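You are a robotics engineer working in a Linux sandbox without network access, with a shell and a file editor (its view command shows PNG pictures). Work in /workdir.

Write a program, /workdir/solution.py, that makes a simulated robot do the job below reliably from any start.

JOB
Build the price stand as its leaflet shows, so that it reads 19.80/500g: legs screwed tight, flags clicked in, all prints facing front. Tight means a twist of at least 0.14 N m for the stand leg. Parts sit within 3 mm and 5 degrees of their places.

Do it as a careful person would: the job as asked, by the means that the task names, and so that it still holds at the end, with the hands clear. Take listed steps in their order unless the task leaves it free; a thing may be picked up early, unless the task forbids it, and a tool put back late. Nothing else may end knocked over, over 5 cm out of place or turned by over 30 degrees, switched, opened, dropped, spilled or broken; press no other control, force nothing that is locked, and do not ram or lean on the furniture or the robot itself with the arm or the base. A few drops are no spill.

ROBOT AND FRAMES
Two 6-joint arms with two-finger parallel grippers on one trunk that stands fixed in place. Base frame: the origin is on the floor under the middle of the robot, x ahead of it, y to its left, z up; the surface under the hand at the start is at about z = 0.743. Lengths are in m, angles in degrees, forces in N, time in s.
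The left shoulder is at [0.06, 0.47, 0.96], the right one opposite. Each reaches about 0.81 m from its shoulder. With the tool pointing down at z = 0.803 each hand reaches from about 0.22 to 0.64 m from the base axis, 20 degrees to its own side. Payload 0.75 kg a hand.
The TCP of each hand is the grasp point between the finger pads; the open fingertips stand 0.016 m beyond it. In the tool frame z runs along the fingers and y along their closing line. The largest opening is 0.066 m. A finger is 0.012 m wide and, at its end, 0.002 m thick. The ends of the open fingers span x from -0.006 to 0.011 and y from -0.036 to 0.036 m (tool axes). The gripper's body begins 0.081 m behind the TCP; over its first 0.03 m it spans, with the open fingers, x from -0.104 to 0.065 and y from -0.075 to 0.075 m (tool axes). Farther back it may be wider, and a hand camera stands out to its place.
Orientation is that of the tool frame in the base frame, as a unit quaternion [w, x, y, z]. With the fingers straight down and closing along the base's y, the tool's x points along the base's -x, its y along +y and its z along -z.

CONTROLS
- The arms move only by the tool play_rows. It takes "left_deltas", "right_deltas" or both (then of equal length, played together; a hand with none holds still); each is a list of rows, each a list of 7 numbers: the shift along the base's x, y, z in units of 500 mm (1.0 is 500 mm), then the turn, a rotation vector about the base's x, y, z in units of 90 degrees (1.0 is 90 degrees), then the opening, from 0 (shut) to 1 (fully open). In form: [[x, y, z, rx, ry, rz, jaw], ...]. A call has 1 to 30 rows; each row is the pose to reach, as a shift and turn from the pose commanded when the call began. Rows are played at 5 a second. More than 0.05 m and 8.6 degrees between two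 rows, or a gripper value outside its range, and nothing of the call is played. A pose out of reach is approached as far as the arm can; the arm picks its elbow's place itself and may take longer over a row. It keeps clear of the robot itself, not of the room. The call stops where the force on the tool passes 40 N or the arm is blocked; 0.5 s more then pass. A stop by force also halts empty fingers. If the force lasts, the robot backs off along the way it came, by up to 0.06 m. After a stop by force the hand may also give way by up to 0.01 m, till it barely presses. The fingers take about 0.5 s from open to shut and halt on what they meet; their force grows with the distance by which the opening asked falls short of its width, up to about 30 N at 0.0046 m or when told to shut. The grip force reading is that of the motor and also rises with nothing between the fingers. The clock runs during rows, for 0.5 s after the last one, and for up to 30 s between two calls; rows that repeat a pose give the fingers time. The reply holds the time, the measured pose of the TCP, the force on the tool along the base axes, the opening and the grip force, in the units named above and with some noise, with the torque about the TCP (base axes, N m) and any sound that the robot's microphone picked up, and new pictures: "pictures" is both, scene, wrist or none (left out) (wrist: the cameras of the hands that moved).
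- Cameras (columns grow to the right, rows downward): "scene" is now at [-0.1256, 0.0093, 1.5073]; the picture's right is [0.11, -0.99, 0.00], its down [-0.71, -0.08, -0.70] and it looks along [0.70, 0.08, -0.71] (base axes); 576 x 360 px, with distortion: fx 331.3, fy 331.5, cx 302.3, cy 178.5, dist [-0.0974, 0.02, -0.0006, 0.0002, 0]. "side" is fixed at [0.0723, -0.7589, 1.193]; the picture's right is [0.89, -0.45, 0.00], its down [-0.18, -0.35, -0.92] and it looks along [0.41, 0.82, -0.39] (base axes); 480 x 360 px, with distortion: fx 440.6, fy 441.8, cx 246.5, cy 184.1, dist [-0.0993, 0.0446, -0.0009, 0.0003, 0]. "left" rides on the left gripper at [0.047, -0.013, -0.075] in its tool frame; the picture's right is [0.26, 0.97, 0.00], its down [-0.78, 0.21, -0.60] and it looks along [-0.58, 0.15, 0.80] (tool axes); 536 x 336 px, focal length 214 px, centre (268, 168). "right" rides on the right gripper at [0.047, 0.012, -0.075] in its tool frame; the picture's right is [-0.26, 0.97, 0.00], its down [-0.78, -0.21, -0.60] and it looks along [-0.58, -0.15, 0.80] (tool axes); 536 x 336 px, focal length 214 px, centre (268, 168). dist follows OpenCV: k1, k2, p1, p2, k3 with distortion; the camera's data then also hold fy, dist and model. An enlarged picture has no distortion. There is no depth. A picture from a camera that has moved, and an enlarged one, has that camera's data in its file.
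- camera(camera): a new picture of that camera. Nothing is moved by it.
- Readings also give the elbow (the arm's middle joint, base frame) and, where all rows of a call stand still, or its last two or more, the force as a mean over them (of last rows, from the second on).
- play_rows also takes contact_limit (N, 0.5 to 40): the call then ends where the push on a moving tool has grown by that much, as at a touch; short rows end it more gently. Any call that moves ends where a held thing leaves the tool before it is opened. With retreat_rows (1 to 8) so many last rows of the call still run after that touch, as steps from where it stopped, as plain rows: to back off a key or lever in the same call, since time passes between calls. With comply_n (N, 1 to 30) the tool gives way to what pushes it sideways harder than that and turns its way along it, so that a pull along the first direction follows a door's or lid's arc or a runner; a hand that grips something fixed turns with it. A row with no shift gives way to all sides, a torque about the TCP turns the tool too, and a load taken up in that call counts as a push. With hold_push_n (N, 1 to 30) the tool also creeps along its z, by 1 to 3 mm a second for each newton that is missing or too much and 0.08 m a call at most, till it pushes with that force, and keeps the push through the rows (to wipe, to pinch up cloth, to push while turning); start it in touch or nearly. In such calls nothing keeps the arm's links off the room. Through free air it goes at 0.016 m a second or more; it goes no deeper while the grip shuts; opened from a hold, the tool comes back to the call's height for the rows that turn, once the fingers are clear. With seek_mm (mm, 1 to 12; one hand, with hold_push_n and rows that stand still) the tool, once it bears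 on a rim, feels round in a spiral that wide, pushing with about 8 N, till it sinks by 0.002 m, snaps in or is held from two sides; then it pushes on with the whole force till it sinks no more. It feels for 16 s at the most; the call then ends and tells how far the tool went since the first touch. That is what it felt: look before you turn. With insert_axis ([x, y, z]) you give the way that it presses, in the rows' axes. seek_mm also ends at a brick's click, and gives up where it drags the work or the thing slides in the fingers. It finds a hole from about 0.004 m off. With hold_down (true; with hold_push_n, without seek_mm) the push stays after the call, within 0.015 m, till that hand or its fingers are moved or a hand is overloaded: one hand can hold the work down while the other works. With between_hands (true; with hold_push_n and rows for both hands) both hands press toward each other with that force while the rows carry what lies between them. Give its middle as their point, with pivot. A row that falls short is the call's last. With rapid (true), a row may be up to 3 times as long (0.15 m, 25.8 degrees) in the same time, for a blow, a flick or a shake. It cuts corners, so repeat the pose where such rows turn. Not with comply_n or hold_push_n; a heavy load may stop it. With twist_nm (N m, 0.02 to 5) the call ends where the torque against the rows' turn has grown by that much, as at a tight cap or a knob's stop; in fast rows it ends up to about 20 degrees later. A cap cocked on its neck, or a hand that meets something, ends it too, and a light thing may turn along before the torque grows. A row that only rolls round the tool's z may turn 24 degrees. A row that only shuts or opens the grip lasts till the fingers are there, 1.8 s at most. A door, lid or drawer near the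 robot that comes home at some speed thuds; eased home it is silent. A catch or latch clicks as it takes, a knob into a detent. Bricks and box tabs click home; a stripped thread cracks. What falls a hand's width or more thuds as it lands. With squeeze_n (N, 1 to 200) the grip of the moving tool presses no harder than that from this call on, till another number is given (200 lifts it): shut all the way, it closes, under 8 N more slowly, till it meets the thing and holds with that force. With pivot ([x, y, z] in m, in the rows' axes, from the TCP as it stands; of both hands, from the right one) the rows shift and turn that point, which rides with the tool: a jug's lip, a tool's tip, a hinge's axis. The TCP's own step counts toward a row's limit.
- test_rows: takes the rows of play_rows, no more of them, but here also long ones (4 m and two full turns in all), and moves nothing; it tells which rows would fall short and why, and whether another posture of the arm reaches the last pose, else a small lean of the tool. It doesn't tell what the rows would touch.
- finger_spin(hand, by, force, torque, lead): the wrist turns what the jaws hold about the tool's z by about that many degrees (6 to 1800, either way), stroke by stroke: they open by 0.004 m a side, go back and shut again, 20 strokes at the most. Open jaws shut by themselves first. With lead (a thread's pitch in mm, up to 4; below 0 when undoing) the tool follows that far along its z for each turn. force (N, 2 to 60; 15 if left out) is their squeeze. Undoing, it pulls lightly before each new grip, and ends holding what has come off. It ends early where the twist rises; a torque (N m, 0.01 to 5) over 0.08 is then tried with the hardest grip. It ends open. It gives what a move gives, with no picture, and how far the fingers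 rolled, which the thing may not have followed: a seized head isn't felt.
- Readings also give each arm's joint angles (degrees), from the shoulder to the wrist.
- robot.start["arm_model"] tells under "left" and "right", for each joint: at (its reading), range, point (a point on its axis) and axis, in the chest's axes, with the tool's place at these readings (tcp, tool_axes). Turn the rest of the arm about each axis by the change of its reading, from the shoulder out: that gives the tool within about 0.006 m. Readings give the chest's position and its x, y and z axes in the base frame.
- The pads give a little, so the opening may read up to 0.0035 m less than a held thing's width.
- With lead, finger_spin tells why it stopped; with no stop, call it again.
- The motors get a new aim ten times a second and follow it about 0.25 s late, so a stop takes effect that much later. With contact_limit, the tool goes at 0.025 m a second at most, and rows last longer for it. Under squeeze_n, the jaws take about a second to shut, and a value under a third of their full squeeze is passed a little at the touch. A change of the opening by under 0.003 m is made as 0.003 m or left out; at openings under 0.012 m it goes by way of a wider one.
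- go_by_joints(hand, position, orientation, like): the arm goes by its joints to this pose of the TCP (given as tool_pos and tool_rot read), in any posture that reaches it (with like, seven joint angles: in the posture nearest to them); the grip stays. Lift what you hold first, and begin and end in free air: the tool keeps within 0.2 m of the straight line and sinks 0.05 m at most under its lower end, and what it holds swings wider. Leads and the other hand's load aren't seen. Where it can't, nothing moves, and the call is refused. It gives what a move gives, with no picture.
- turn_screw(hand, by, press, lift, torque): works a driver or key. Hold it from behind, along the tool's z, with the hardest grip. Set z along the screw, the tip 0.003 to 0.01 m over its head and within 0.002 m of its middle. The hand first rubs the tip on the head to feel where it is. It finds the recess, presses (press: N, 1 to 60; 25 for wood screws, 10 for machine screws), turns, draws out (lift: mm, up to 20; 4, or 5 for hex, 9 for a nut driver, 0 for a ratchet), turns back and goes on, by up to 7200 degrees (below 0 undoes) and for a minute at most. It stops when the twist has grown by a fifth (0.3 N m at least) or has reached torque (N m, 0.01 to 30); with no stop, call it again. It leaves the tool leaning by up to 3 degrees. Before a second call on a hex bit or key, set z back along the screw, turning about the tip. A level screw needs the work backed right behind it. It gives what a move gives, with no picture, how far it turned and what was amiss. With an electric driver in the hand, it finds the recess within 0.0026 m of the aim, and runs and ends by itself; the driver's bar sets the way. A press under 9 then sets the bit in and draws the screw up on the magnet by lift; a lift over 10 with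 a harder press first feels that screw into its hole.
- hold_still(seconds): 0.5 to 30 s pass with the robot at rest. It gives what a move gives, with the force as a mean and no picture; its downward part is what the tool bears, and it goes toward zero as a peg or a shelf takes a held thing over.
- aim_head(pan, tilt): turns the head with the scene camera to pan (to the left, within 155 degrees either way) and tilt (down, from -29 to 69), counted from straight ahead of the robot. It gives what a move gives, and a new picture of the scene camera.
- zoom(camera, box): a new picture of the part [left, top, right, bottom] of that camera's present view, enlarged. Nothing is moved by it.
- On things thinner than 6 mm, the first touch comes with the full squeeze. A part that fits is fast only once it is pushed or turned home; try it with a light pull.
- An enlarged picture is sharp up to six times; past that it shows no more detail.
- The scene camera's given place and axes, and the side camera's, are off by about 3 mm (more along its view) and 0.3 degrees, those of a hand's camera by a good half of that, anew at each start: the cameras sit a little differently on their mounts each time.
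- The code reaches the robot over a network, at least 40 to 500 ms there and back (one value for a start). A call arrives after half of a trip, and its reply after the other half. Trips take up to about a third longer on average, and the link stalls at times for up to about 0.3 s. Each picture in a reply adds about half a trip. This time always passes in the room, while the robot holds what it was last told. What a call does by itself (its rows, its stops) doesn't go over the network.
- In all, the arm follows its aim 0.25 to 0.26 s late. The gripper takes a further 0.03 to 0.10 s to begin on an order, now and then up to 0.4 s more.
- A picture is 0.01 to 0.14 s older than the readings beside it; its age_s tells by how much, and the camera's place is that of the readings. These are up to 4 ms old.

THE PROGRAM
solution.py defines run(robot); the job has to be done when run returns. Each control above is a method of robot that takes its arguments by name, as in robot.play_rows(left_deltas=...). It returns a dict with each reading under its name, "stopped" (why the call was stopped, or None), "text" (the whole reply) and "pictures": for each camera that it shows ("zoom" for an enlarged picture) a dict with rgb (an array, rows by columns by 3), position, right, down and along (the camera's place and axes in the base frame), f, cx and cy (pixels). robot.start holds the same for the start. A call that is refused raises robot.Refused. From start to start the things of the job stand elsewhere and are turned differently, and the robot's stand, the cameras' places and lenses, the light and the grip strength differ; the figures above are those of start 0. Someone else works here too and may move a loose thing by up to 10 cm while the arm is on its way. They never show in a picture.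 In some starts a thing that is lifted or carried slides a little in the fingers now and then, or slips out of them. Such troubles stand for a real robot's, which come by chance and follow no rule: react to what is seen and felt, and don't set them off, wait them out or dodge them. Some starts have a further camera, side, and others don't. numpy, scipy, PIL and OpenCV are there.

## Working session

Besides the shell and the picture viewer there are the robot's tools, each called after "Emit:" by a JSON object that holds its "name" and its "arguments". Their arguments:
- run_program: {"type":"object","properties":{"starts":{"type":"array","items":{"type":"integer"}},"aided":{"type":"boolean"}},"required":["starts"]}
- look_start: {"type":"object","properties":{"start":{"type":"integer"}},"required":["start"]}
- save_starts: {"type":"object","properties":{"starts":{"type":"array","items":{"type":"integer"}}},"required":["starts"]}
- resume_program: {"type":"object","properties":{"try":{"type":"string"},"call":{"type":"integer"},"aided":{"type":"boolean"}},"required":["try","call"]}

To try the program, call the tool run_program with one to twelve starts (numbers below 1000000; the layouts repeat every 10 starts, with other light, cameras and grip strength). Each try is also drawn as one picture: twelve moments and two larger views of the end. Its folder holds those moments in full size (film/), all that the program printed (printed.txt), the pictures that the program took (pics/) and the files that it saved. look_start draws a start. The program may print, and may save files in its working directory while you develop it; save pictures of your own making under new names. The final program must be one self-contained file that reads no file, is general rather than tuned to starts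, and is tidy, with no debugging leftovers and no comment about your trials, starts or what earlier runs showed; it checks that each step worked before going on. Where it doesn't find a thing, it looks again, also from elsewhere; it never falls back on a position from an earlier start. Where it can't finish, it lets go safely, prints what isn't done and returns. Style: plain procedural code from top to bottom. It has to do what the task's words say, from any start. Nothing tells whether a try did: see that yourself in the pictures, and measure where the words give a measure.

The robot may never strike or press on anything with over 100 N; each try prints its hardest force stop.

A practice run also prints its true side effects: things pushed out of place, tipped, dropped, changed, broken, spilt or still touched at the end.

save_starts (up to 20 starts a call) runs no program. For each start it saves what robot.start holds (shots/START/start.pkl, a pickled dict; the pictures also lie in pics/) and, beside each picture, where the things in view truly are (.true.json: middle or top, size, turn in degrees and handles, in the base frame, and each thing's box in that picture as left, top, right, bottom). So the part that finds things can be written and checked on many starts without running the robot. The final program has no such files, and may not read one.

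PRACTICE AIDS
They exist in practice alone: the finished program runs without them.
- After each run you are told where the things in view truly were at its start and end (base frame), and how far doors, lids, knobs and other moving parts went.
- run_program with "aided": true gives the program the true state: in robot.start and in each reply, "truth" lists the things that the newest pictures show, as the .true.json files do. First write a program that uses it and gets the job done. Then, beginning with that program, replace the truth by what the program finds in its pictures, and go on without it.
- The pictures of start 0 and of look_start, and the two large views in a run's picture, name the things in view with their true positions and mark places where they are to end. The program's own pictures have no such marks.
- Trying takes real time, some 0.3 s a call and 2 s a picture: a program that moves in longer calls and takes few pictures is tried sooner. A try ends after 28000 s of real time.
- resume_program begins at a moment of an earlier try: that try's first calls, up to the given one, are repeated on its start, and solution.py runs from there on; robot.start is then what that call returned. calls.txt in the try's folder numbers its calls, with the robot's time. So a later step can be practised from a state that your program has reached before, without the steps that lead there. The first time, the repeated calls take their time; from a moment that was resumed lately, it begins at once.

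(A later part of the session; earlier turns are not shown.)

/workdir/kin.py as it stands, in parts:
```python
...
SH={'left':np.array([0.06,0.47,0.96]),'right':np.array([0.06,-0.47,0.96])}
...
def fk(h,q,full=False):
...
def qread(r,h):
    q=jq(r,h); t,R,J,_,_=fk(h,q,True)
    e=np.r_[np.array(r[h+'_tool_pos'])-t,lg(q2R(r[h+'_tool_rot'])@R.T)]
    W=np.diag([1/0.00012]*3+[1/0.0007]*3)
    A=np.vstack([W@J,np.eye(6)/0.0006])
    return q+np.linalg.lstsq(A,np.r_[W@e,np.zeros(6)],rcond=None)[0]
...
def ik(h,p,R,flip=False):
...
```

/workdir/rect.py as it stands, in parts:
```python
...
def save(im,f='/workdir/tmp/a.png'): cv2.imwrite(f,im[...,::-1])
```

```bash
cd /workdir; cat > vis.py <<'E'
import numpy as np, cv2
from scipy.spatial import ConvexHull
from scipy.spatial.transform import Rotation
D=np.pi/180; MM=0.001
EX,EY,EZ=np.eye(3)
def rv(v): return Rotation.from_rotvec(v).as_matrix()
def lg(R): return Rotation.from_matrix(R).as_rotvec()
def pose(p=(0,0,0),R=None):
    T=np.eye(4); T[:3,3]=p
    if R is not None: T[:3,:3]=R
    return T
def inv(T): return pose(-T[:3,:3].T@T[:3,3],T[:3,:3].T)
def apply(T,P): return np.asarray(P)@T[:3,:3].T+T[:3,3]
def unit(v): return v/np.maximum(np.linalg.norm(v,axis=-1,keepdims=True),1e-12)
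def nudge(T,d): return pose(T[:3,3]+d[:3],rv(d[3:])@T[:3,:3])
def apart(A,B): return np.r_[A[:3,3]-B[:3,3],lg(A[:3,:3]@B[:3,:3].T)]

def line(a,b,n1,n2,step=1.5):
    a,b=np.array(a,float),np.array(b,float); L=np.linalg.norm(b-a); n=max(1,int(round((L-1.5)/step)))
    u=(0.75+(np.arange(n)+0.5)/n*(L-1.5))/L
    return np.c_[(a+u[:,None]*(b-a))*MM,np.tile(np.r_[(b-a)/L,n1,n2],(n,1))]
def arc(c,r,a0,a1,up,side=1,step=1.5):
    n=max(2,int(r*(a1-a0)/step)); a=a0+(np.arange(n)+0.5)/n*(a1-a0)
    o=np.c_[np.cos(a),np.sin(a),0*a]; z=np.tile(up*EZ,(n,1))
    return np.c_[(np.array(c)+r*o)*MM,np.cross(EZ,o),z,o if side else z]
def rim(x0,x1,y0,y1,z,r=0,up=1,side=1):
    E=[line((x,y0+r,z),(x,y1-r,z),up*EZ,s*EX if side else EZ) for x,s in ((x0,-1),(x1,1))]
    E+=[line((x0+r,y,z),(x1-r,y,z),up*EZ,s*EY if side else EZ) for y,s in ((y0,-1),(y1,1))]
    if r>2:
        for k,c in enumerate(((x1-r,y1-r),(x0+r,y1-r),(x0+r,y0+r),(x1-r,y0+r))):
            E.append(arc(c+(z,),r,k*np.pi/2,(k+1)*np.pi/2,up,side))
    return np.vstack(E)
def block(x0,x1,y0,y1,z0,z1,r=0):
    E=[rim(x0,x1,y0,y1,z1,r),rim(x0,x1,y0,y1,z0,r,-1)]
    if r==0:
        E+=[line((x,y,z0),(x,y,z1),s*EX,t*EY) for x,s in ((x0,-1),(x1,1)) for y,t in ((y0,-1),(y1,1))]
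    return np.vstack(E)
def hull(P):
    P=np.array(P,float)*MM; Q=np.unique(ConvexHull(P).equations.round(6),axis=0); c=(P.min(0)+P.max(0))/2
    return dict(planes=Q,points=P,centre=c,radius=np.linalg.norm(P-c,axis=1).max())
def box(x0,x1,y0,y1,z0,z1): return hull([(x,y,z) for x in (x0,x1) for y in (y0,y1) for z in (z0,z1)])

def cam_pose(p): return pose(p['position'],Rotation.from_matrix(np.c_[p['right'],p['down'],p['along']]).as_matrix())
def project(pic,T,P):
    c=(P-T[:3,3])@T[:3,:3]; z=np.maximum(c[...,2],1e-3)
    return np.stack([pic['f']*c[...,0]/z+pic['cx']-0.5,pic['f']*c[...,1]/z+pic['cy']-0.5],-1),c[...,2]
def hidden(P,eye,solids,grow):
    """solids: list of (pose, hull)"""
    out=np.zeros(len(P),bool); d=eye-P; L=np.linalg.norm(d,axis=1); d=d/L[:,None]
    for (T,s),g in zip(solids,grow):
        c=apply(T,s['centre'])-P; t=np.clip((c*d).sum(1),0,L)
        k=np.flatnonzero((((c-t[:,None]*d)**2).sum(1)<(s['radius']+g)**2)&~out)
        if not len(k): continue
        n=s['planes'][:,:3]@T[:3,:3].T; a=(P[k]-T[:3,3])@n.T+s['planes'][:,3]-g; b=d[k]@n.T
        b=np.where(np.abs(b)<1e-9,1e-9,b); t=-a/b
        lo=np.where(b<0,t,-9).max(1); hi=np.where(b>0,t,9).min(1)
        out[k]=np.maximum(lo,0.0005)<np.minimum(hi,L[k]-0.004)
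    return out
def profiles(pic,uv,nrm,R,along=(-1.5,0,1.5)):
    if 'log' not in pic: pic['log']=cv2.GaussianBlur(np.sqrt(pic['rgb'].astype(np.float32)+4),(0,0),0.7)
    s=np.arange(-R-1,R+2); tan=np.c_[-nrm[:,1],nrm[:,0]]; acc=0
    for a in along:
        g=(uv[:,None]+a*tan[:,None]+s[None,:,None]*nrm[:,None]).astype(np.float32)
        acc=acc+cv2.remap(pic['log'],g[...,0],g[...,1],cv2.INTER_LINEAR,borderMode=cv2.BORDER_REPLICATE)
    acc/=len(along)
    return np.linalg.norm(acc[:,2:]-acc[:,:-2],axis=2)/2
def nearest_edge(G,sigma,floor=0.06):
    R=(G.shape[1]-1)//2; s=np.arange(-R+1,R); a,b,c=G[:,:-2],G[:,1:-1],G[:,2:]
    peak=(b>=a)&(b>c)&(b>floor)
    score=np.where(peak,np.sqrt(np.minimum(b,1.0))*np.exp(-0.5*(s/np.reshape(sigma,(-1,1)))**2),0)
    k=score.argmax(1); i=np.arange(len(G)); a,b,c=a[i,k],b[i,k],c[i,k]
    return s[k]+0.5*(a-c)/np.minimum(a-2*b+c,-1e-6),np.where(score[i,k]>0,b,0)
E
cat > fitgeo.py <<'E'
from vis import *
import pickle
from rect import pics, save
G0=dict(bx=160,by=260,br=15,bz=8,mat_y=285,mat_x0=-175,mat_x1=225,mat_r=15,
 ry0=195,ry1=255,rx0=-136,rx1=146,rz=10,rr=4,sx=6.5,sy=16.5,
 hx=15,hz=18,hr=4,cx=10,cy=105,cz=18,
 fx=42.5,fy=110,fr=14,fz=10,
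 lx=19,ly=150,lz=34,lr=2,px0=-15.5,px1=-4.5,pw=0.7,kx0=8,kx1=13.5,ky=96,oy=136,ox=0,orad=5)
POCK=[(102,30),(68,30),(34,30),(7,16),(-20,30),(-54,30),(-95,44)]
def world(g):
    E=[rim(-g['bx'],g['bx'],-g['by'],g['by'],0,g['br']),rim(g['mat_x0'],g['mat_x1'],-g['mat_y'],g['mat_y'],-g['bz'],g['mat_r'])]
    S=[box(-160,160,-260,260,-8,-0.3)]
    for s in (-1,1):
        y0,y1=sorted((s*g['ry0'],s*g['ry1']))
        E.append(block(g['rx0'],g['rx1'],y0,y1,0,g['rz'],g['rr'])); S.append(box(g['rx0']+1,g['rx1']-1,y0+.5,y1-.5,0,g['rz']-.5))
        for k in range(5):
            if (s,k) in ((1,0),(1,3),(-1,1),(-1,2),(-1,3)):
                x=-116+58*k; E.append(rim(x-g['sx'],x+g['sx'],s*225-g['sy'],s*225+g['sy'],g['rz'],side=0))
        E.append(block(-125-g['hx'],-125+g['hx'],s*60-g['hx'],s*60+g['hx'],0,g['hz'],g['hr'])); S.append(box(-139,-111,s*60-14,s*60+14,0,g['hz']-.5))
        S.append(box(-133,-117,s*60-8,s*60+8,0,110)); S.append(box(-129,-121,s*60-32,s*60+32,95,160))
    E.append(block(140-g['cx'],140+g['cx'],-g['cy'],g['cy'],0,g['cz'],g['hr'])); S.append(box(131,149,-104,104,0,17)); S.append(box(137,143,-96,96,0,127))
    E.append(block(-25-g['fx'],-25+g['fx'],-g['fy'],g['fy'],0,g['fz'],g['fr'])); S.append(box(-25-42,-25+42,-100,100,0,g['fz']-.5)); S.append(box(-25-32,-25+32,-109,109,0,g['fz']-.5))
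    E.append(block(80-g['lx'],80+g['lx'],-g['ly'],g['ly'],0,g['lz'],g['lr'])); S.append(box(61.5,98.5,-149,149,0,33.5))
    for y,w in POCK: E.append(rim(80+g['px0'],80+g['px1'],y-w/2-g['pw'],y+w/2+g['pw'],g['lz'],side=0))
    E.append(rim(80+g['kx0'],80+g['kx1'],-g['ky'],g['ky'],g['lz'],side=0))
    for s in (-1,1): E.append(arc((80+g['ox'],s*g['oy'],g['lz']),g['orad'],0,2*np.pi,1,0))
    return E,S
TB=pose([0.455,-0.01,0.751])
TILES=[(0.309,-0.016,0.779,177),(0.382,-0.298,0.771,-136),(0.571,-0.235,0.78,-90),(0.599,0.136,0.779,-174),(0.625,-0.064,0.771,-108),(0.455,0.215,0.78,-90),(0.339,-0.235,0.78,-90),(0.397,0.215,0.78,-90),(0.571,0.215,0.78,-90)]
OCC=[(pose(t[:3],rv([0,0,t[3]*D])),box(-17 if t[0]!=0.455 else -24,17 if t[0]!=0.455 else 24,-6.5,6.5,-28,29)) for t in TILES]+[(pose([0.355,-0.165,0.751]),box(-14,14,-14,14,0,64))]
def finger(s,w=33):
    return hull([(x,s*(w+y),z) for x,y,z in [(-7,-1,17),(12,-1,17),(-7,4,17),(12,4,17),(-24,-1,-45),(26,-1,-45),(-24,34,-45),(26,34,-45),(-24,-1,-85),(26,-1,-85),(-24,34,-85),(26,34,-85)]])
def visible(pic,Tc,E,S,Tt=None,gap=4):
    P=apply(TB,E[:,:3]); v=Tc[:3,3]-P
    uv,z=project(pic,Tc,P); H,W=pic['rgb'].shape[:2]
    ok=(z>0.02)&(uv[:,0]>4)&(uv[:,0]<W-5)&(uv[:,1]>4)&(uv[:,1]<H-5)&(np.maximum((unit(v)*E[:,6:9]).sum(1),(unit(v)*E[:,9:12]).sum(1))>0.05)
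    k=np.flatnonzero(ok); sol=[(TB,s) for s in S]+OCC+([(Tt,finger(1)),(Tt,finger(-1))] if Tt is not None else [])
    k=k[~hidden(P[k],Tc[:3,3],sol,[0]*len(sol))]
    return k
def normals(pic,Tc,P,T):
    uv,_=project(pic,Tc,P); t=unit(project(pic,Tc,P+T*1e-4)[0]-uv); return uv,np.c_[-t[:,1],t[:,0]]
def jac(pic,Tc,P,n):
    c=(P-Tc[:3,3])@Tc[:3,:3]; z=c[:,2]
    g=np.c_[n[:,0]/z,n[:,1]/z,-(n[:,0]*c[:,0]+n[:,1]*c[:,1])/z**2]*pic['f']
    return g@Tc[:3,:3].T
def coarse(pic,Tc,E,k,centre,sd,rng,rounds=7,n=700):
    P=apply(TB,E[k,:3]); T=E[k,3:6]; i=rng.permutation(len(P))[:300]; P,T=P[i],T[i]
    I=np.sqrt(pic['rgb'].astype(np.float32)+4); mu=np.zeros(6); C=np.diag(np.array(sd)**2); H,W=I.shape[:2]
    uv,nr=normals(pic,Tc,P,T)
    def J(nn): g=jac(pic,Tc,P,nn); return -np.c_[g,np.cross(P-centre,g)]
    Ju,Jv=J(np.tile([1.,0],(len(P),1))),J(np.tile([0,1.],(len(P),1)))
    for it in range(rounds):
        spread=np.sqrt(np.median(np.einsum('ij,jk,ik->i',Ju,C,Ju)+np.einsum('ij,jk,ik->i',Jv,C,Jv))); b=float(np.clip(spread/7,1,4))
        B=cv2.GaussianBlur(I,(0,0),0.9); gx=cv2.Sobel(B,cv2.CV_32F,1,0)/8; gy=cv2.Sobel(B,cv2.CV_32F,0,1)/8
        xx,yy,xy=(gx*gx).sum(2),(gy*gy).sum(2),(gx*gy).sum(2); m=xx+yy+0.15**2
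        F=cv2.GaussianBlur(np.dstack([(xx-yy)/m,2*xy/m]),(0,0),b)
        X=rng.multivariate_normal(mu,C,n*(3 if it==0 else 1)); u=(uv[:,0]+X@Ju.T).astype(np.float32); v=(uv[:,1]+X@Jv.T).astype(np.float32)
        f=cv2.remap(F,u,v,cv2.INTER_LINEAR); sc=(f[...,0]*(nr[:,0]**2-nr[:,1]**2)+f[...,1]*2*nr[:,0]*nr[:,1]).mean(1)
        best=X[np.argsort(-sc)[:25]]; w=np.linspace(1,0.1,25)**2; mu=w@best/w.sum(); C=np.cov(best.T)*1.0+C*0.1
    return mu
def fitcam(pic,Tc,E,S,Tt=None,sd=(0.008,)*3+(2*D,)*3):
    rng=np.random.default_rng(0); centre=Tc[:3,3] if Tt is None else Tt[:3,3]; T0=Tc; X=np.eye(4)
    def upd(d,c): return pose(c+d[:3],rv(d[3:]))@pose(-c)
    for f in (1,0.4):
        k=visible(pic,Tc,E,S,None if Tt is None else X@Tt)
        if len(k)<50: return None
        X=upd(coarse(pic,Tc,E,k,centre,np.array(sd)*f,rng),centre)@X; Tc=X@T0
    for sig in (4,3,2,1.5,1.5,1.2,1.2):
        k=visible(pic,Tc,E,S,None if Tt is None else X@Tt); P=apply(TB,E[k,:3]); uv,n=normals(pic,Tc,P,E[k,3:6])
        r,st=nearest_edge(profiles(pic,uv,n,int(2*sig)+2),sig); g=jac(pic,Tc,P,n); J=-np.c_[g,np.cross(P-centre,g)]
        d=np.zeros(6)
        for _ in range(4):
            w=np.minimum(st,0.4)/0.4/(1+((r-J@d)/(sig*0.5))**2); Hs=(J.T*w)@J+np.diag(1/np.array(sd)**2); d=np.linalg.solve(Hs,(J.T*w)@r)
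        X=upd(d,centre)@X; Tc=X@T0
    return dict(Tc=Tc,X=X,k=k,r=r,st=st,n=n,uv=uv,w=w,J=J,g=g,sup=np.mean((np.abs(r)<1.2)&(st>0)),H=Hs)
def draw(pic,f,sc=2):
    im=cv2.resize((255*(pic['rgb']/255.)**0.7).astype(np.uint8),None,fx=sc,fy=sc,interpolation=cv2.INTER_CUBIC)
    for p,r,s in zip(f['uv'],f['r'],f['st']):
        x,y=((p+0.5)*sc).astype(int); im[y-1:y+1,x-1:x+1]=(0,255,0) if abs(r)<1.2 and s>0 else (255,0,0)
    return im
def tool(p,h):
    from kin import q2R
    return pose(p['rd'][h+'_tool_pos'],q2R(p['rd'][h+'_tool_rot']))
def cal_pics(run):
    L=pickle.load(open(f'/workdir/runs/{run}/log.pkl','rb')); out=[]; last=None
    for t,d in L:
        if 'left_tool_pos' in d: last=d
        for c,p in d['pics'].items(): p['tag']=t; p['rd']=last; p['cmd']=d['cmd']; out.append(p)
    return out
if __name__=='__main__':
    P=cal_pics('005_start0'); E,S=world(G0); E=np.vstack(E); ims=[]
    for p in [p for p in P if p['tag']=='scene'][:2]:
        f=fitcam(p,cam_pose(p),E,S,sd=(0.003,)*3+(0.4*D,)*3); print(f['sup'],apart(f['Tc'],cam_pose(p))/[MM,MM,MM,D,D,D]); ims.append(draw(p,f,1.6)[:530,:850])
    for p in [p for p in P if p['tag']=='cal_right'][:4]:
        Tt=tool(p,'right'); f=fitcam(p,cam_pose(p),E,S,Tt); print(f['sup'],apart(f['X']@Tt,Tt)/[MM,MM,MM,D,D,D]); ims.append(draw(p,f,1.6)[:530,:850])
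    save(np.vstack([np.hstack(ims[i:i+2]) for i in (0,2,4)]))
E
time python3 fitgeo.py
```

```text
0.7932072226999141 [-20.2341488   10.01649868  -5.64516069  -0.53036116  -0.54765627
  -0.26686424]
0.7927342256214149 [-12.25979534   9.64835743  17.76575875  -0.25109141   0.69751617
  -0.19744676]
0.7729498164014688 [ 5.37010343 -4.76612114  8.18816508 -1.03273311  0.56786493  0.1325232 ]
0.7597014925373134 [ 3.43035735  2.20858958 12.86462759 -2.27136875  0.17290082 -0.13143752]
0.7181510710259301 [ 4.19932478 -3.78819984  7.01413598 -1.59175097  0.68262227  0.00776788]
0.7855319148936171 [ 7.31831497 -7.44088633  4.53634695 -0.82982764  1.2675073   0.15423699]
real	0m2.422s
user	0m3.960s
sys	0m0.316s
```

View /workdir/tmp/a.png

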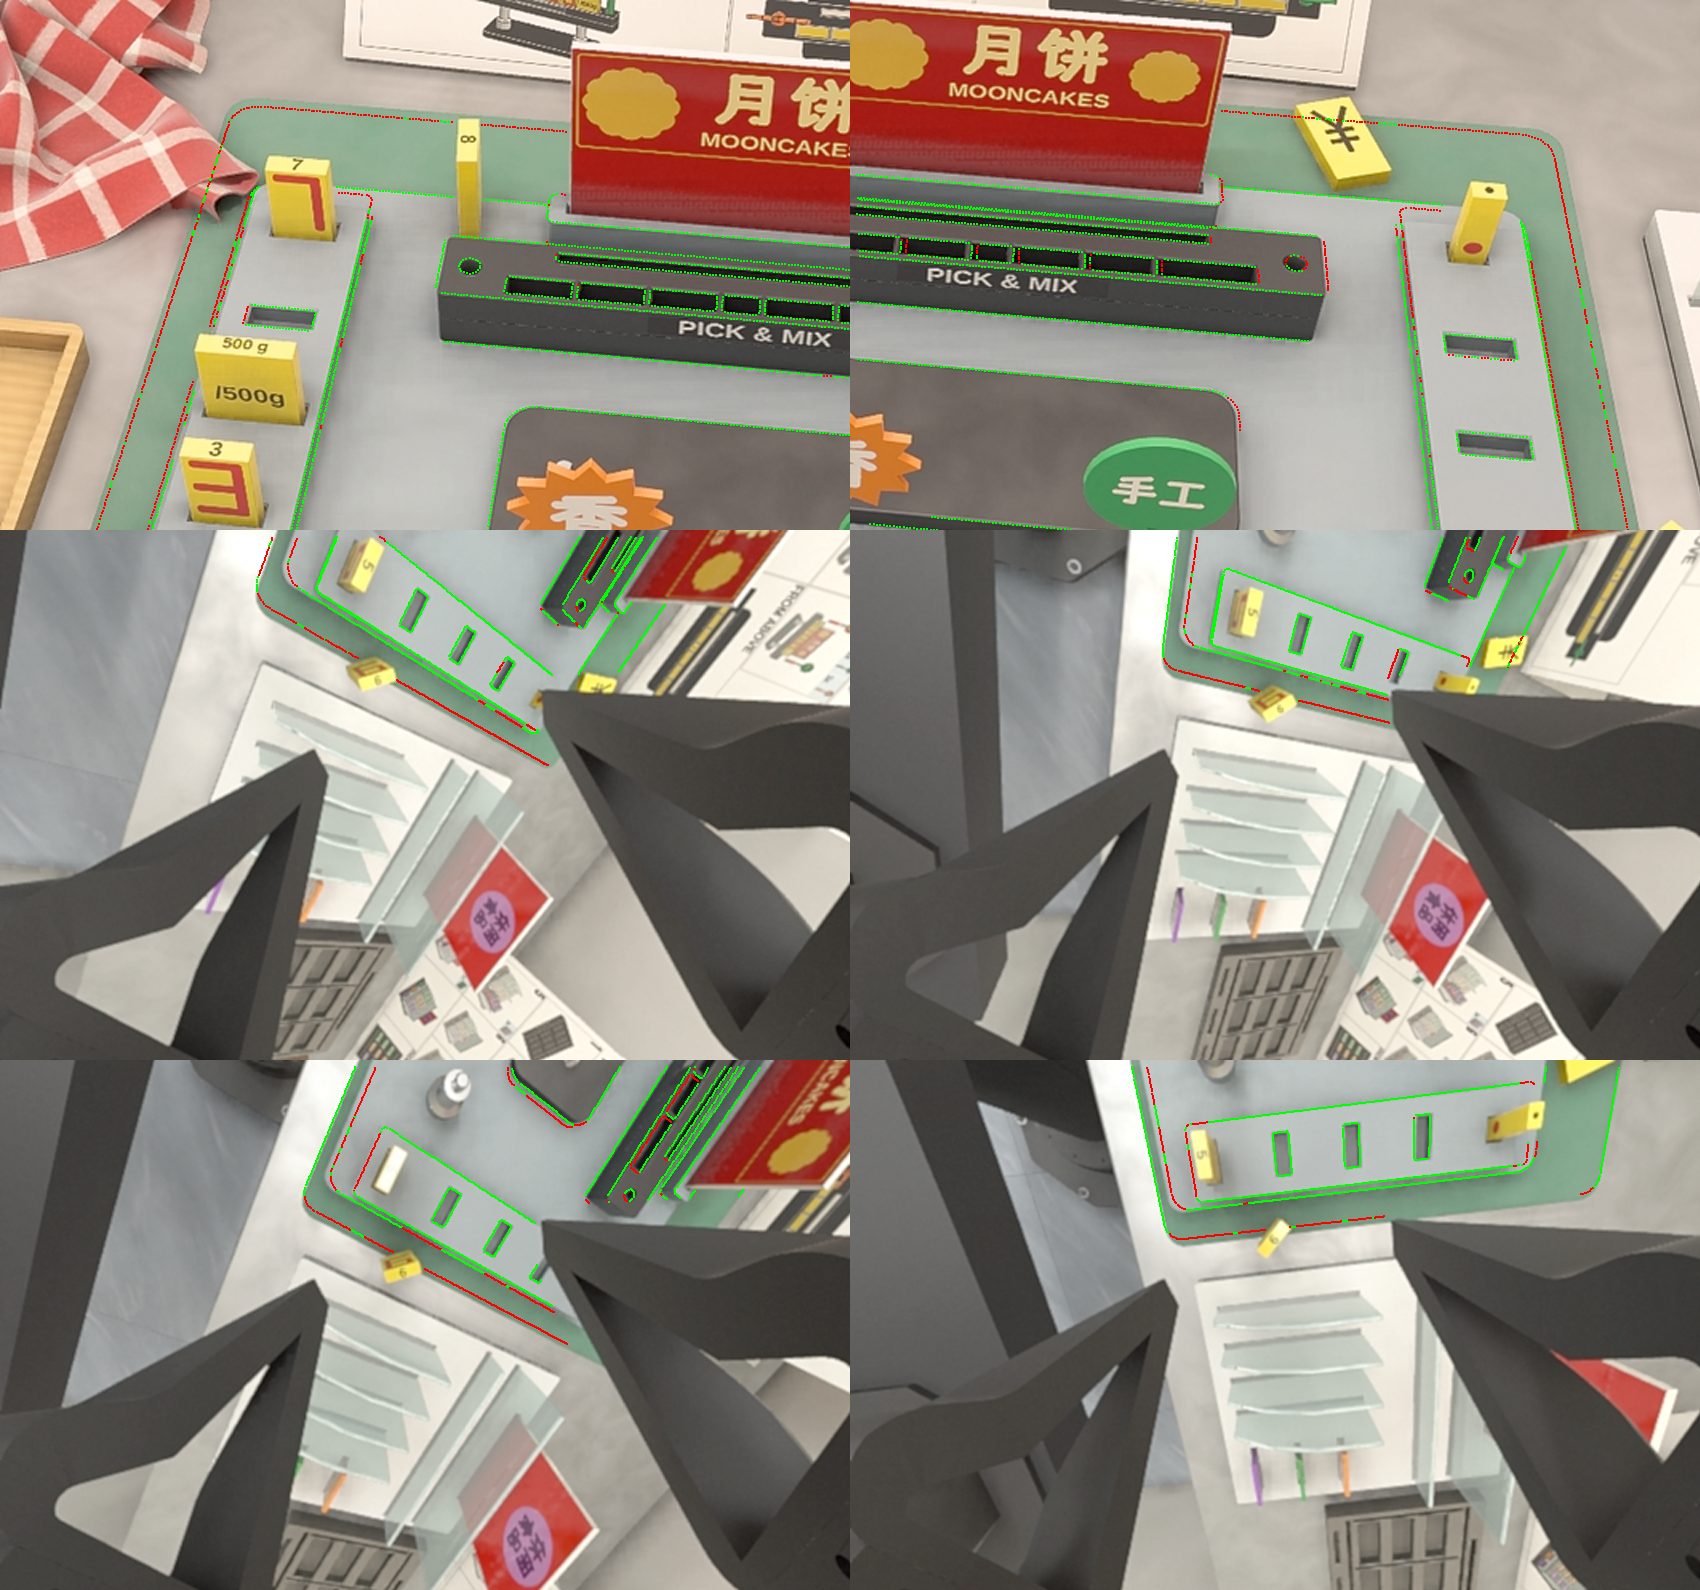

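```bash
cd /workdir; cat > ba.py <<'E'
from fitgeo import *
np.set_printoptions(precision=2,suppress=True,linewidth=200)
g=dict(G0); g.update(mat_y=290,mat_x0=-180,mat_x1=230,rx0=-140,rx1=140,rz=12)
FIX=['bx','by','lx','ly','lz','fx','fy','bz','lr']
keys=[k for k in g if k not in FIX]
groups=[]
E,S=world(g); E=np.vstack(E)
for run in ('005_start0','005_start10','005_start20'):
    P=cal_pics(run)
    groups.append(dict(pics=[p for p in P if p['tag']=='scene'],Tt=None,run=run,h='scene'))
    for h in ('right','left'):
        for a,b in zip([p for p in P if p['tag']=='cal_'+h],[p for p in P if p['tag']=='calz_'+h]):
            groups.append(dict(pics=[a,b],Tt=tool(a,h),run=run,h=h))
P=cal_pics('004_start0'); Z=[p for p in P if p['tag']=='zoom']
groups.append(dict(pics=Z[:9],Tt=None,run='4',h='scene')); groups.append(dict(pics=Z[9:],Tt=None,run='4',h='side'))
for G in groups:
    p=G['pics'][0]; G['T0']=cam_pose(p)
    f=fitcam(p,G['T0'],E,S,G['Tt'],sd=(0.008,)*3+(2*D,)*3 if G['Tt'] is not None else (0.003,)*3+(0.4*D,)*3)
    G['X']=np.eye(4) if f is None else f['X']; G['sup']=0 if f is None else f['sup']
print(np.array([G['sup'] for G in groups]))
groups=[G for G in groups if G['sup']>0.5]
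for sig in (5,4,3,3,2,2,1.5,1.5,1.2,1.2):
    E,S=world(g); E=np.vstack(E); dE=[]
    for k in keys:
        g2=dict(g); g2[k]+=1e-5; dE.append((np.vstack(world(g2)[0])[:,:3]-E[:,:3])/1e-5)
    dE=np.array(dE); Hg=np.eye(len(keys))*0.5; bg=np.zeros(len(keys)); sups=[]
    for G in groups:
        Tc=G['X']@G['T0']; Js=[];Jg=[];rs=[];sts=[]; c=np.array([0.45,0,0.8])
        for p in G['pics']:
            k=visible(p,Tc,E,S,None if G['Tt'] is None else G['X']@G['Tt'])
            if p['f']<300: k=k[::2]
            if len(k)<10: continue
            Pw=apply(TB,E[k,:3]); uv,n=normals(p,Tc,Pw,E[k,3:6]); r,st=nearest_edge(profiles(p,uv,n,int(2*sig)+2),sig); gg=jac(p,Tc,Pw,n)
            Js.append(-np.c_[gg,np.cross(Pw-c,gg)]); Jg.append(np.einsum('knj,nj->nk',dE[:,k],gg)); rs.append(r); sts.append(st*(0.3 if p['f']<300 else 1))
        J,Jq,r,st=np.vstack(Js),np.vstack(Jg),np.concatenate(rs),np.concatenate(sts)
        w=np.minimum(st,0.4)/0.4/(1+(r/(sig*0.6))**2); A=(J.T*w)@J+np.eye(6)*1e3; B=(J.T*w)@Jq; a=(J.T*w)@r
        G['s']=(A,B,a); G['r']=r; G['sup']=np.mean((np.abs(r)<1.2)&(st>0)); sups.append(G['sup'])
        Hg+=(Jq.T*w)@Jq-B.T@np.linalg.solve(A,B); bg+=(Jq.T*w)@r-B.T@np.linalg.solve(A,a)
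    dg=np.linalg.solve(Hg,bg)*1.3
    for k,v in zip(keys,dg): g[k]+=v
    for G in groups:
        A,B,a=G['s']; d=np.linalg.solve(A,a-B@dg); G['X']=pose(c+d[:3],rv(d[3:]))@pose(-c)@G['X']
    print(sig,np.mean(sups))
print({k:round(float(v),2) for k,v in g.items()})
out=[dict(run=G['run'],h=G['h'],X=G['X'],Tt=G['Tt'],T0=G['T0'],sup=G['sup'],A=G['s'][0],rd={k:v for k,v in G['pics'][0]['rd'].items() if k not in('pics','text')},cmd=G['pics'][0]['cmd']) for G in groups]
pickle.dump((g,out),open('tmp/ba.pkl','wb'))
for G in out:
    if G['Tt'] is None: print(G['run'],G['h'],G['sup'],apart(G['X']@G['T0'],G['T0'])/[MM,MM,MM,D,D,D])
E
time python3 ba.py
```

```text
[0.9  0.89 0.8  0.81 0.86 0.86 0.89 0.85 0.88 0.84 0.88 0.87 0.88 0.85 0.85 0.86 0.9  0.96 0.91 0.92 0.8  0.9  0.87 0.88 0.88 0.9  0.76 0.82 0.83 0.82 0.86 0.74 0.92 0.85 0.75 0.88 0.92 0.88 0.83
 0.78 0.92 0.9  0.89 0.89 0.87 0.82 0.82 0.86 0.9  0.75 0.97 0.84 0.9  0.82 0.92 0.92 0.9  0.89 0.86 0.91 0.88 0.86 0.9  0.86 0.89 0.89 0.87 0.93 0.87 0.85 0.9  0.89 0.86 0.9  0.9  0.86 0.79 0.86
 0.88 0.88 0.86 0.92 0.88 0.89 0.89 0.87 0.86 0.89 0.89 0.9  0.99 0.91 0.92 0.8  0.92 0.91 0.9  0.9  0.92 0.76 0.81 0.84 0.83 0.88 0.85 0.9  0.84 0.84 0.87 0.89 0.91 0.83 0.8  0.89 0.9  0.9  0.86
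 0.86 0.85 0.8  0.87 0.91 0.75 0.97 0.87 0.91 0.83 0.92 0.93 0.91 0.89 0.85 0.97 0.87 0.87 0.92 0.87 0.89 0.86 0.87 0.91 0.87 0.83 0.92 0.88 0.84 0.87 0.9  0.84 0.81 0.88 0.9  0.89 0.85 0.9  0.9
 0.89 0.88 0.89 0.87 0.89 0.89 0.89 0.98 0.93 0.92 0.82 0.92 0.93 0.91 0.91 0.92 0.8  0.85 0.83 0.82 0.88 0.85 0.91 0.86 0.89 0.89 0.92 0.89 0.85 0.8  0.9  0.9  0.89 0.88 0.87 0.83 0.8  0.88 0.92
 0.74 0.96 0.89 0.93 0.81 0.93 0.93 0.93 0.9  0.86 0.95 0.87 0.85 0.91 0.87 0.89 0.87 0.9  0.92 0.88 0.85 0.92 0.88 0.84 0.85 0.85]
5 0.77512140139217
4 0.8530478031880226
3 0.8755583733692932
3 0.9181306613110616
2 0.9385323128235249
2 0.9404154044061429
1.5 0.9442481170361287
1.5 0.9442026106116077
1.2 0.9452972537826544
1.2 0.944665284971781
{'bx': 160.0, 'by': 260.0, 'br': 12.25, 'bz': 8.0, 'mat_y': 290.17, 'mat_x0': -169.99, 'mat_x1': 229.96, 'mat_r': 15.6, 'ry0': 196.41, 'ry1': 254.44, 'rx0': -134.84, 'rx1': 136.64, 'rz': 11.48, 'rr': 1.49, 'sx': 5.96, 'sy': 15.91, 'hx': 14.81, 'hz': 15.67, 'hr': 3.82, 'cx': 10.59, 'cy': 104.88, 'cz': 17.41, 'fx': 42.5, 'fy': 110.0, 'fr': 15.28, 'fz': 11.23, 'lx': 19.0, 'ly': 150.0, 'lz': 34.0, 'lr': 2.0, 'px0': -14.93, 'px1': -4.19, 'pw': 0.41, 'kx0': 7.63, 'kx1': 13.06, 'ky': 95.74, 'oy': 136.12, 'ox': 0.13, 'orad': 4.76}
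005_start0 scene 0.9295309922224841 [-7.81  2.17  7.64 -0.09  0.5  -0.05]
005_start10 scene 0.9051010268300762 [ 1.7   2.36  3.89 -0.01  0.12 -0.  ]
005_start20 scene 0.9201210992081975 [-0.33 -2.59  1.53  0.18  0.09 -0.2 ]
4 scene 0.9454810799541332 [-8.03  2.05  7.72 -0.09  0.49 -0.04]
4 side 0.8077784891165173 [-4.11  2.42  0.57  0.07  0.21 -0.09]
real	2m8.992s
user	4m0.892s
sys	0m5.218s
```

```bash
cd /workdir; cat > kcal.py <<'E'
from vis import *
import kin, pickle
from scipy.optimize import least_squares
np.set_printoptions(precision=2,suppress=True,linewidth=200)
g,out=pickle.load(open('tmp/ba.pkl','rb'))
def gravity(h,q):
    t,R,J,e,w=kin.fk(h,q,True); sh=kin.SH[h]
    f=np.array([0,0,-1.]); ax=J[3:].T
    def tq(j,o,p): return ax[j]@np.cross(p-o,f)
    m=w+R[:,2]*0.1
    return np.array([[tq(1,sh,e),tq(1,sh,w),tq(1,sh,m)],[tq(2,e,w),tq(2,e,m),0]]), tq(3,w,m),tq(4,w,m), ax[5]@np.cross(-R[:,0],f)
if __name__=='__main__':
  for run in ('005_start0','005_start10','005_start20'):
    for h in ('right','left'):
        Gs=[G for G in out if G['run']==run and G['h']==h and G['sup']>0.85]
        Q=np.array([kin.qread(G['rd'],h) for G in Gs]); E=np.array([apart(G['X']@G['Tt'],G['Tt']) for G in Gs])
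        dq=np.array([np.linalg.solve(kin.fk(h,q,True)[2],e) for q,e in zip(Q,E)])
        print(run,h,len(Gs),'err mean',E.mean(0)/[MM,MM,MM,D,D,D],'sd',E.std(0)/[MM,MM,MM,D,D,D],'| dq mean',dq.mean(0)/D,'sd',dq.std(0)/D)
        if run=='005_start0' and h=='right':
            for q,d,G in zip(Q,dq,Gs):
                gr=gravity(h,q); qc=kin.ik(h,*G['cmd'][h]); C=np.linalg.inv(G['A'])
                print((q/D).round(0),d/D,np.array(gr[1:])*[10,10,1],(qc-q)/D)
E
python3 kcal.py
```

```text
005_start0 right 34 err mean [ 0.89  1.79  0.07 -1.32 -1.76 -0.07] sd [1.93 2.32 1.98 0.61 0.66 0.51] | dq mean [ 1.03  0.18 -0.24 -2.59 -0.3   1.62] sd [0.17 0.23 0.33 0.22 0.3  0.26]
[ 27. -19. 123.   9.  55.  66.] [ 0.92 -0.04  0.03 -2.5  -0.43  1.59] [-0.13  0.36  0.39] [ 0.36 -0.07 -0.3  -0.21 -0.09  0.53]
[ 33. -22. 125.   7.  57.  88.] [ 1.03  0.03 -0.11 -2.58 -0.35  1.73] [-0.1   0.34  0.34] [ 0.05 -0.82 -0.01  0.22 -0.11 -0.14]
[ 25.  -6. 112.  19.  66.  63.] [ 1.13  0.2  -0.43 -2.74 -0.18  2.05] [-0.28  0.12  0.25] [ 0.08 -0.11 -0.96 -0.    0.15  0.12]
[ 19.  -4. 110.  18.  66.  94.] [ 0.41 -0.12  0.13 -1.95 -0.37  0.95] [-0.27  0.12  0.1 ] [-0.   -0.25 -0.71 -0.05 -0.19  0.45]
[ 31.   1. 110.  48.  40.  49.] [ 1.03 -0.04  0.02 -2.84 -0.77  1.95] [-0.44  0.24  0.63] [ 0.08 -0.28  0.11  0.64 -0.26 -0.61]
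[ 39.   1. 101.   3.  72. -21.] [ 1.1   0.01  0.05 -2.65 -0.63  1.67] [-0.06  0.11  0.02] [ 0.23 -0.85 -0.76 -0.11  0.15  0.06]
[ 46.   5. 101. -10.  50.  12.] [ 1.1   0.21 -0.37 -2.76 -0.07  1.76] [ 0.12  0.41 -0.08] [ 0.1  -0.22 -0.23 -0.63 -0.35  0.81]
[ 59.  13.  93. -24.  61. -22.] [ 1.17  0.18 -0.29 -2.69 -0.07  1.67] [ 0.34  0.18 -0.43] [ 0.19 -0.21 -0.99 -0.56  0.35  0.13]
[ 63.  13.  92. -32.  72. -28.] [ 1.18  0.18 -0.08 -2.71 -0.25  1.7 ] [ 0.48  0.02 -0.46] [ 0.02 -0.53 -1.07 -0.17  0.19 -0.28]
[ 78.  13. 100. -58.  58. -10.] [ 1.04  0.45 -0.42 -2.4  -0.05  1.2 ] [ 0.66 -0.07 -0.76] [-0.08 -0.51 -0.01 -0.51 -0.    0.26]
[ 52.   2. 119. -52.  22.  -9.] [ 1.41  0.19 -0.2  -3.15  0.23  2.23] [ 0.26  0.29 -0.72] [ 0.05 -1.35 -0.11 -0.04 -0.17  0.13]
[46.  8. 92. -0. 81. 42.] [ 1.4   0.7  -0.82 -2.89  0.11  2.06] [ 0.   -0.02 -0.01] [-0.03 -0.64 -0.35  0.   -0.17  0.38]
[47. 19. 78.  0. 84.  6.] [ 1.04  0.26 -0.35 -2.62 -0.26  1.62] [-0.   -0.02 -0.  ] [ 0.09 -0.38 -0.76 -0.03 -0.01 -0.16]
[44. 24. 70. 10. 75. -8.] [ 1.02  0.4  -0.68 -2.65 -0.14  1.76] [-0.17  0.19  0.15] [-0.1  -0.37 -0.81  0.19 -0.25 -0.22]
[30. 28. 61.  0. 92. 29.] [ 0.92  0.02 -0.13 -2.53 -0.36  1.39] [-0.   -0.02 -0.01] [-0.16 -0.17 -1.16 -0.11  0.15 -0.02]
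[44. 31. 61.  0. 90. 42.] [ 0.91  0.24 -0.27 -2.57 -0.34  1.49] [-0.   -0.02 -0.01] [-0.33  0.08 -1.46 -0.02  0.16 -0.  ]
[52. 29. 66.  0. 87. 66.] [ 1.17 -0.06  0.3  -2.78 -0.73  1.68] [-0.   -0.04 -0.03] [-0.01 -1.83 -0.24 -0.2  -0.08  0.21]
[45. 21. 72.  0. 89. 83.] [ 0.98  0.18 -0.24 -2.53 -0.24  1.58] [-0.   -0.03 -0.03] [ 0.3  -1.85 -0.09 -0.06  0.13  0.72]
[62. 23. 69. -1. 88. 51.] [ 1.09  0.2  -0.04 -2.72 -0.53  1.68] [ 0.01 -0.   -0.01] [ 0.11  0.13 -2.08 -0.21  0.73  0.01]
[ 62.  27.  69. -15.  91.  14.] [ 0.95  0.26 -0.22 -2.59 -0.33  1.48] [ 0.26 -0.13 -0.29] [-0.02 -0.35 -0.15 -0.34  0.04  0.1 ]
[ 61.  32.  57. -18. 113.  -6.] [ 1.18 -0.01  0.27 -2.68 -0.63  1.66] [ 0.28 -0.36 -0.27] [-0.03 -0.88  0.1  -0.22 -0.32  0.29]
[ 63.  31.  67. -27.  75. -57.] [ 0.9   0.38 -0.49 -2.43 -0.23  1.25] [ 0.44  0.09 -0.32] [ 0.07 -2.1   0.1  -0.13 -0.46 -0.26]
[ 48.  16.  87.   0.  64. -58.] [ 0.91  0.28 -0.42 -2.46 -0.21  1.48] [-0.01  0.22 -0.18] [-0.09 -1.63 -0.54  0.1   0.4  -0.1 ]
[ 41.  14.  90.  12.  64. -71.] [ 0.91  0.12 -0.14 -2.47 -0.47  1.57] [-0.18  0.19 -0.12] [-0.03 -1.7  -0.17  0.39  0.06 -0.15]
[ 34.   7.  92.   0.  83. -85.] [ 1.04 -0.01  0.01 -2.44 -0.51  1.62] [-0.   -0.02  0.02] [ 0.16 -1.33 -0.16 -0.13  0.12  0.09]
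[ 39.  12.  86.   0.  83. -73.] [ 1.    0.23 -0.4  -2.45 -0.23  1.55] [-0.   -0.02  0.02] [ 0.25 -0.15 -1.18 -0.    0.25  0.32]
[  51.    5.  102.  -21.   63. -134.] [ 0.98  0.7  -0.95 -2.26  0.36  1.2 ] [0.3  0.14 0.13] [ 0.15 -1.42 -0.01 -0.29 -0.4  -0.1 ]
[  32.    7.  110.   45.   30. -151.] [ 1.16 -0.3   0.3  -2.94 -1.04  2.01] [-0.32  0.31 -0.7 ] [-0.18 -1.47  0.12  1.19 -0.02 -0.79]
[18. 17. 81. 23. 64. 91.] [ 0.97  0.07 -0.23 -2.65 -0.36  1.73] [-0.35  0.27  0.26] [ 0.   -0.48 -0.56  0.13 -0.14  0.08]
[28. 25. 80. 47. 64. 97.] [ 1.04 -0.18  0.2  -2.62 -0.82  1.63] [-0.64  0.06 -0.02] [ 0.13 -0.18 -0.79  0.44 -0.25  0.36]
[ 51.   4. 101.  -9.  75. 164.] [ 1.11  0.15 -0.24 -2.5  -0.12  1.65] [0.14 0.01 0.14] [ 0.13 -1.11 -0.22 -0.11  0.18  0.02]
[ 58.  42.  39.  -1. 100. 149.] [ 0.69  0.66 -1.09 -2.17  0.21  1.31] [ 0.02 -0.03  0.  ] [-0.05 -0.02 -1.27  0.3   0.28 -0.17]
[ 38.  48.  30.  -0. 103. 155.] [ 0.96  0.18 -0.3  -2.51 -0.29  1.49] [ 0.   -0.02 -0.01] [ 0.2  -0.44 -0.9   0.11  0.43  0.18]
[ 33.  48.  30.  -3. 102. 162.] [ 1.15  0.37 -0.72 -2.74 -0.02  1.56] [0.05 0.01 0.05] [ 0.17 -1.28 -1.97 -0.04  0.69  0.46]
005_start0 left 36 err mean [-2.17 -4.16  3.68  0.36 -2.21 -3.48] sd [2.73 2.79 1.26 0.66 0.87 0.74] | dq mean [ 1.07 -0.77  0.51 -1.48 -1.08 -2.77] sd [0.43 0.74 1.33 0.29 0.72 0.57]
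005_start10 right 36 err mean [-1.01  1.89  2.24 -1.28 -1.7   0.13] sd [2.3  2.05 1.7  0.5  0.56 0.46] | dq mean [ 1.17 -0.06 -0.37 -2.47  0.09  1.51] sd [0.27 0.49 0.84 0.25 0.43 0.32]
005_start10 left 36 err mean [-1.37 -4.11  2.    0.41 -2.15 -3.38] sd [2.34 2.44 1.25 0.67 0.87 0.73] | dq mean [ 1.01 -0.59  0.54 -1.5  -1.25 -2.71] sd [0.41 0.65 1.18 0.34 0.69 0.58]
005_start20 right 36 err mean [ 0.42  2.36 -0.6  -1.23 -1.63 -0.06] sd [1.93 2.48 2.08 0.55 0.56 0.5 ] | dq mean [ 1.03  0.16 -0.11 -2.34 -0.46  1.46] sd [0.21 0.37 0.58 0.42 0.51 0.45]
005_start20 left 36 err mean [-1.3  -4.81 -1.17  0.35 -2.1  -3.32] sd [1.74 1.88 1.26 0.64 0.82 0.73] | dq mean [ 1.02 -0.51  1.07 -1.42 -1.81 -2.71] sd [0.23 0.54 0.9  0.21 0.56 0.42]
```

```bash
cd /workdir; cat > kcal2.py <<'E'
from kcal import *
c0=np.array([0.45,0,0.8])
def loads(h,q):
    t,R,J,e,w=kin.fk(h,q,True); sh=kin.SH[h]; ax=J[3:].T; f=-EZ
    pts=[sh,sh,e,w,w,w]; masses=[((sh+e)/2,0.8,1),((e+w)/2,0.75,2),(w+R[:,2]*0.085-R[:,0]*0.008,0.75,5)]
    return np.array([sum(m*9.8*ax[j]@np.cross(p-pts[j],f) for p,m,k in masses if k>=j) for j in range(6)])
def model(h,q,x,G,use):
    tau=loads(h,q); qc=kin.ik(h,*G['cmd'][h])
    qq=q+x[:6]+(x[18:24]*tau if 'flex' in use else 0)+(x[24:30]*np.tanh(tau/0.05) if 'play' in use else 0)+(x[30:36]*np.tanh((qc-q)/0.003) if 'dir' in use else 0)
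    t,R,J,_,_=kin.fk(h,q,True); t2,R2=kin.fk(h,qq)
    T=pose(t2,R2)@inv(pose(t,R))@G['Tt']
    T=pose(c0+x[12:15],rv(x[15:18]))@pose(-c0)@T
    return T@pose(x[6:9],rv(x[9:12]))
for use in ([],['flex'],['flex','play'],['flex','play','dir']):
  print(use)
  for run in ('005_start0','005_start10','005_start20'):
    for h in ('right','left'):
        Gs=[G for G in out if G['run']==run and G['h']==h and G['sup']>0.85]
        Q=np.array([kin.qread(G['rd'],h) for G in Gs])
        sd=np.r_[[3*D]*6,[0.002]*3,[0.3*D]*3,[0.0005]*3,[0.03*D]*3,[0.3*D]*3,[1*D]*3,[0.3*D]*12]
        Ws=[]
        for G in Gs:
            p=G['Tt'][:3,3]-c0; M=np.eye(6); M[:3,3:]=-np.cross(np.eye(3),p).T*-1
            C=M@np.linalg.inv(G['A'])@M.T*4+np.diag([0.0003]*3+[0.08*D]*3)**2; Ws.append(np.linalg.cholesky(np.linalg.inv(C)).T)
        def res(x,raw=False):
            r=[apart(G['X']@G['Tt'],model(h,q,x,G,use)) for q,G in zip(Q,Gs)]
            if raw: return np.array(r)
            return np.r_[np.concatenate([W@e for W,e in zip(Ws,r)]),x/sd]
        s=least_squares(res,np.zeros(36),x_scale=sd,loss='soft_l1',f_scale=2,max_nfev=8); x=s.x; r=res(x,True)
        print(' ',run[4:],h[0],'res',1.48*np.median(np.abs(r),0)/[MM,MM,MM,D,D,D],'off',x[:6]/D,'cam',x[6:9]/MM,x[9:12]/D, *([x[18:24]/D] if 'flex' in use else []),*([x[24:30]/D] if 'play' in use else []),*([x[30:36]/D] if 'dir' in use else []))
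E
time python3 kcal2.py
```

```text
[]
  start0 r res [0.62 0.54 0.62 0.19 0.1  0.08] off [ 0.9   0.14 -0.06 -2.45 -0.46  1.44] cam [-0.18 -0.1  -0.41] [0.04 0.   0.01]
  start0 l res [1.69 2.78 1.56 0.45 0.26 0.07] off [ 0.79 -0.83  0.89 -1.22 -1.62 -2.9 ] cam [ 1.24  0.16 -1.27] [-0.05 -0.04  0.03]
  start10 r res [1.18 1.55 0.81 0.41 0.12 0.07] off [ 0.99 -0.29  0.17 -2.29 -0.38  1.26] cam [ 0.43  0.61 -0.33] [-0.02  0.04  0.01]
  start10 l res [1.51 2.18 1.11 0.34 0.29 0.1 ] off [ 0.78 -0.54  0.68 -1.23 -1.55 -2.88] cam [ 1.06 -0.39 -1.13] [-0.04 -0.07  0.03]
  start20 r res [1.04 0.72 0.49 0.25 0.25 0.05] off [ 0.95  0.19 -0.08 -2.3  -0.46  1.45] cam [-0.14 -0.18  0.02] [-0.03  0.    0.01]
  start20 l res [1.15 0.84 0.94 0.17 0.28 0.07] off [ 0.81 -0.11  0.54 -1.18 -1.69 -2.8 ] cam [-0.69 -0.05 -1.32] [-0.04 -0.05  0.03]
['flex']
  start0 r res [0.61 0.52 0.61 0.17 0.11 0.08] off [ 0.9   0.1  -0.01 -2.45 -0.46  1.45] cam [-0.18 -0.09 -0.39] [0.04 0.   0.01] [-0.    0.01 -0.01 -0.06 -0.08  0.02]
  start0 l res [1.01 1.1  0.83 0.29 0.37 0.09] off [ 0.84 -0.66  0.7  -1.22 -1.69 -2.94] cam [ 2.11  0.02 -4.8 ] [-0.1  -0.1   0.03] [-0.    0.04 -0.    0.53 -0.11  0.02]
  start10 r res [1.13 1.5  0.77 0.39 0.11 0.07] off [ 0.99 -0.35  0.12 -2.3  -0.37  1.26] cam [ 0.46  0.65 -0.38] [-0.02  0.05  0.01] [0.   0.01 0.01 0.05 0.04 0.01]
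  start10 l res [2.55 2.39 1.06 0.38 0.37 0.17] off [ 0.78 -0.26 -0.   -1.23 -1.   -2.87] cam [ 0.15 -0.11 -0.16] [-0.01 -0.01  0.03] [-0.   -0.   -0.    0.1   0.01 -0.  ]
  start20 r res [1.03 0.72 0.5  0.25 0.26 0.05] off [ 0.95  0.2  -0.07 -2.3  -0.46  1.44] cam [-0.14 -0.17  0.02] [-0.03  0.    0.01] [-0.   -0.   -0.   -0.02 -0.01  0.  ]
  start20 l res [1.   0.99 0.9  0.22 0.32 0.08] off [ 0.85 -0.27  0.67 -1.17 -1.71 -2.76] cam [-0.71 -0.02 -1.19] [-0.05 -0.03  0.03] [ 0.    0.02 -0.02  0.18 -0.32 -0.01]
['flex', 'play']
  start0 r res [0.61 0.56 0.61 0.18 0.11 0.09] off [ 0.91  0.1  -0.02 -2.46 -0.46  1.45] cam [-0.15 -0.09 -0.4 ] [0.04 0.01 0.01] [-0.    0.   -0.01 -0.01 -0.04  0.02] [ 0.    0.   -0.   -0.02 -0.03  0.02]
  start0 l res [0.98 1.22 0.79 0.27 0.35 0.09] off [ 0.84 -0.66  0.7  -1.23 -1.69 -2.93] cam [ 2.12  0.01 -4.69] [-0.11 -0.1   0.03] [-0.    0.04 -0.    0.41 -0.05  0.01] [ 0.   -0.01  0.01  0.02 -0.03  0.02]
  start10 r res [0.66 1.09 0.58 0.34 0.12 0.07] off [ 1.   -0.39  0.13 -2.35 -0.45  1.28] cam [ 0.91  1.23 -0.85] [-0.03  0.1   0.01] [0.   0.03 0.01 0.08 0.05 0.01] [ 0.   -0.    0.    0.04  0.03  0.02]
  start10 l res [2.52 2.37 1.02 0.39 0.36 0.17] off [ 0.78 -0.25 -0.01 -1.23 -0.99 -2.87] cam [ 0.14 -0.1  -0.16] [-0.01 -0.01  0.03] [ 0.   -0.   -0.    0.09  0.01 -0.  ] [ 0.   -0.   -0.    0.03  0.01 -0.  ]
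  start20 r res [1.03 0.75 0.5  0.24 0.27 0.06] off [ 0.95  0.19 -0.07 -2.29 -0.46  1.44] cam [-0.13 -0.17  0.01] [-0.03  0.    0.01] [ 0.   -0.   -0.   -0.02 -0.01  0.  ] [-0.    0.   -0.   -0.01 -0.    0.  ]
  start20 l res [1.   0.93 0.89 0.21 0.32 0.08] off [ 0.86 -0.24  0.61 -1.17 -1.72 -2.75] cam [-0.68  0.   -1.3 ] [-0.05 -0.03  0.03] [ 0.    0.01 -0.01  0.14 -0.11 -0.  ] [-0.   -0.    0.01  0.   -0.05 -0.01]
['flex', 'play', 'dir']
  start0 r res [0.59 0.54 0.6  0.18 0.1  0.1 ] off [ 0.9   0.12 -0.01 -2.46 -0.45  1.46] cam [-0.15 -0.08 -0.36] [0.03 0.   0.01] [ 0.    0.   -0.01 -0.01 -0.03  0.01] [-0.    0.   -0.   -0.02 -0.02  0.02] [0.03 0.02 0.02 0.   0.01 0.01]
  start0 l res [0.92 1.18 0.82 0.27 0.36 0.08] off [ 0.85 -0.56  0.65 -1.23 -1.68 -2.92] cam [ 2.11 -0.01 -4.7 ] [-0.11 -0.1   0.03] [ 0.    0.04  0.02  0.46 -0.04  0.02] [ 0.   -0.01  0.01  0.02 -0.02  0.03] [ 0.03  0.08  0.02  0.02  0.02 -0.  ]
  start10 r res [0.6  1.16 0.49 0.33 0.1  0.07] off [ 1.   -0.42  0.14 -2.36 -0.43  1.29] cam [ 0.91  1.23 -0.83] [-0.03  0.1   0.01] [-0.    0.03  0.01  0.07  0.05  0.01] [ 0.   -0.    0.    0.03  0.03  0.02] [ 0.01 -0.02  0.02 -0.02 -0.    0.  ]
  start10 l res [2.55 2.37 1.01 0.4  0.35 0.17] off [ 0.78 -0.25 -0.01 -1.23 -0.99 -2.87] cam [ 0.14 -0.11 -0.15] [-0.01 -0.01  0.03] [-0.   -0.   -0.    0.09  0.01 -0.  ] [ 0.   -0.   -0.    0.03  0.01 -0.  ] [ 0.    0.    0.   -0.02 -0.   -0.  ]
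  start20 r res [0.99 0.7  0.54 0.24 0.26 0.06] off [ 0.94  0.2  -0.08 -2.29 -0.46  1.44] cam [-0.13 -0.16  0.01] [-0.03  0.    0.01] [ 0.   -0.   -0.   -0.02 -0.01  0.  ] [ 0.    0.   -0.   -0.01 -0.    0.  ] [ 0.01 -0.   -0.01  0.01  0.   -0.  ]
  start20 l res [0.98 0.96 0.72 0.19 0.32 0.09] off [ 0.87 -0.12  0.56 -1.18 -1.72 -2.74] cam [-0.65 -0.01 -1.26] [-0.05 -0.03  0.03] [ 0.    0.01 -0.    0.2  -0.1  -0.  ] [-0.   -0.    0.01  0.02 -0.04 -0.01] [-0.02  0.07 -0.03  0.04  0.   -0.01]
real	2m38.537s
user	2m36.921s
sys	0m0.066s
```

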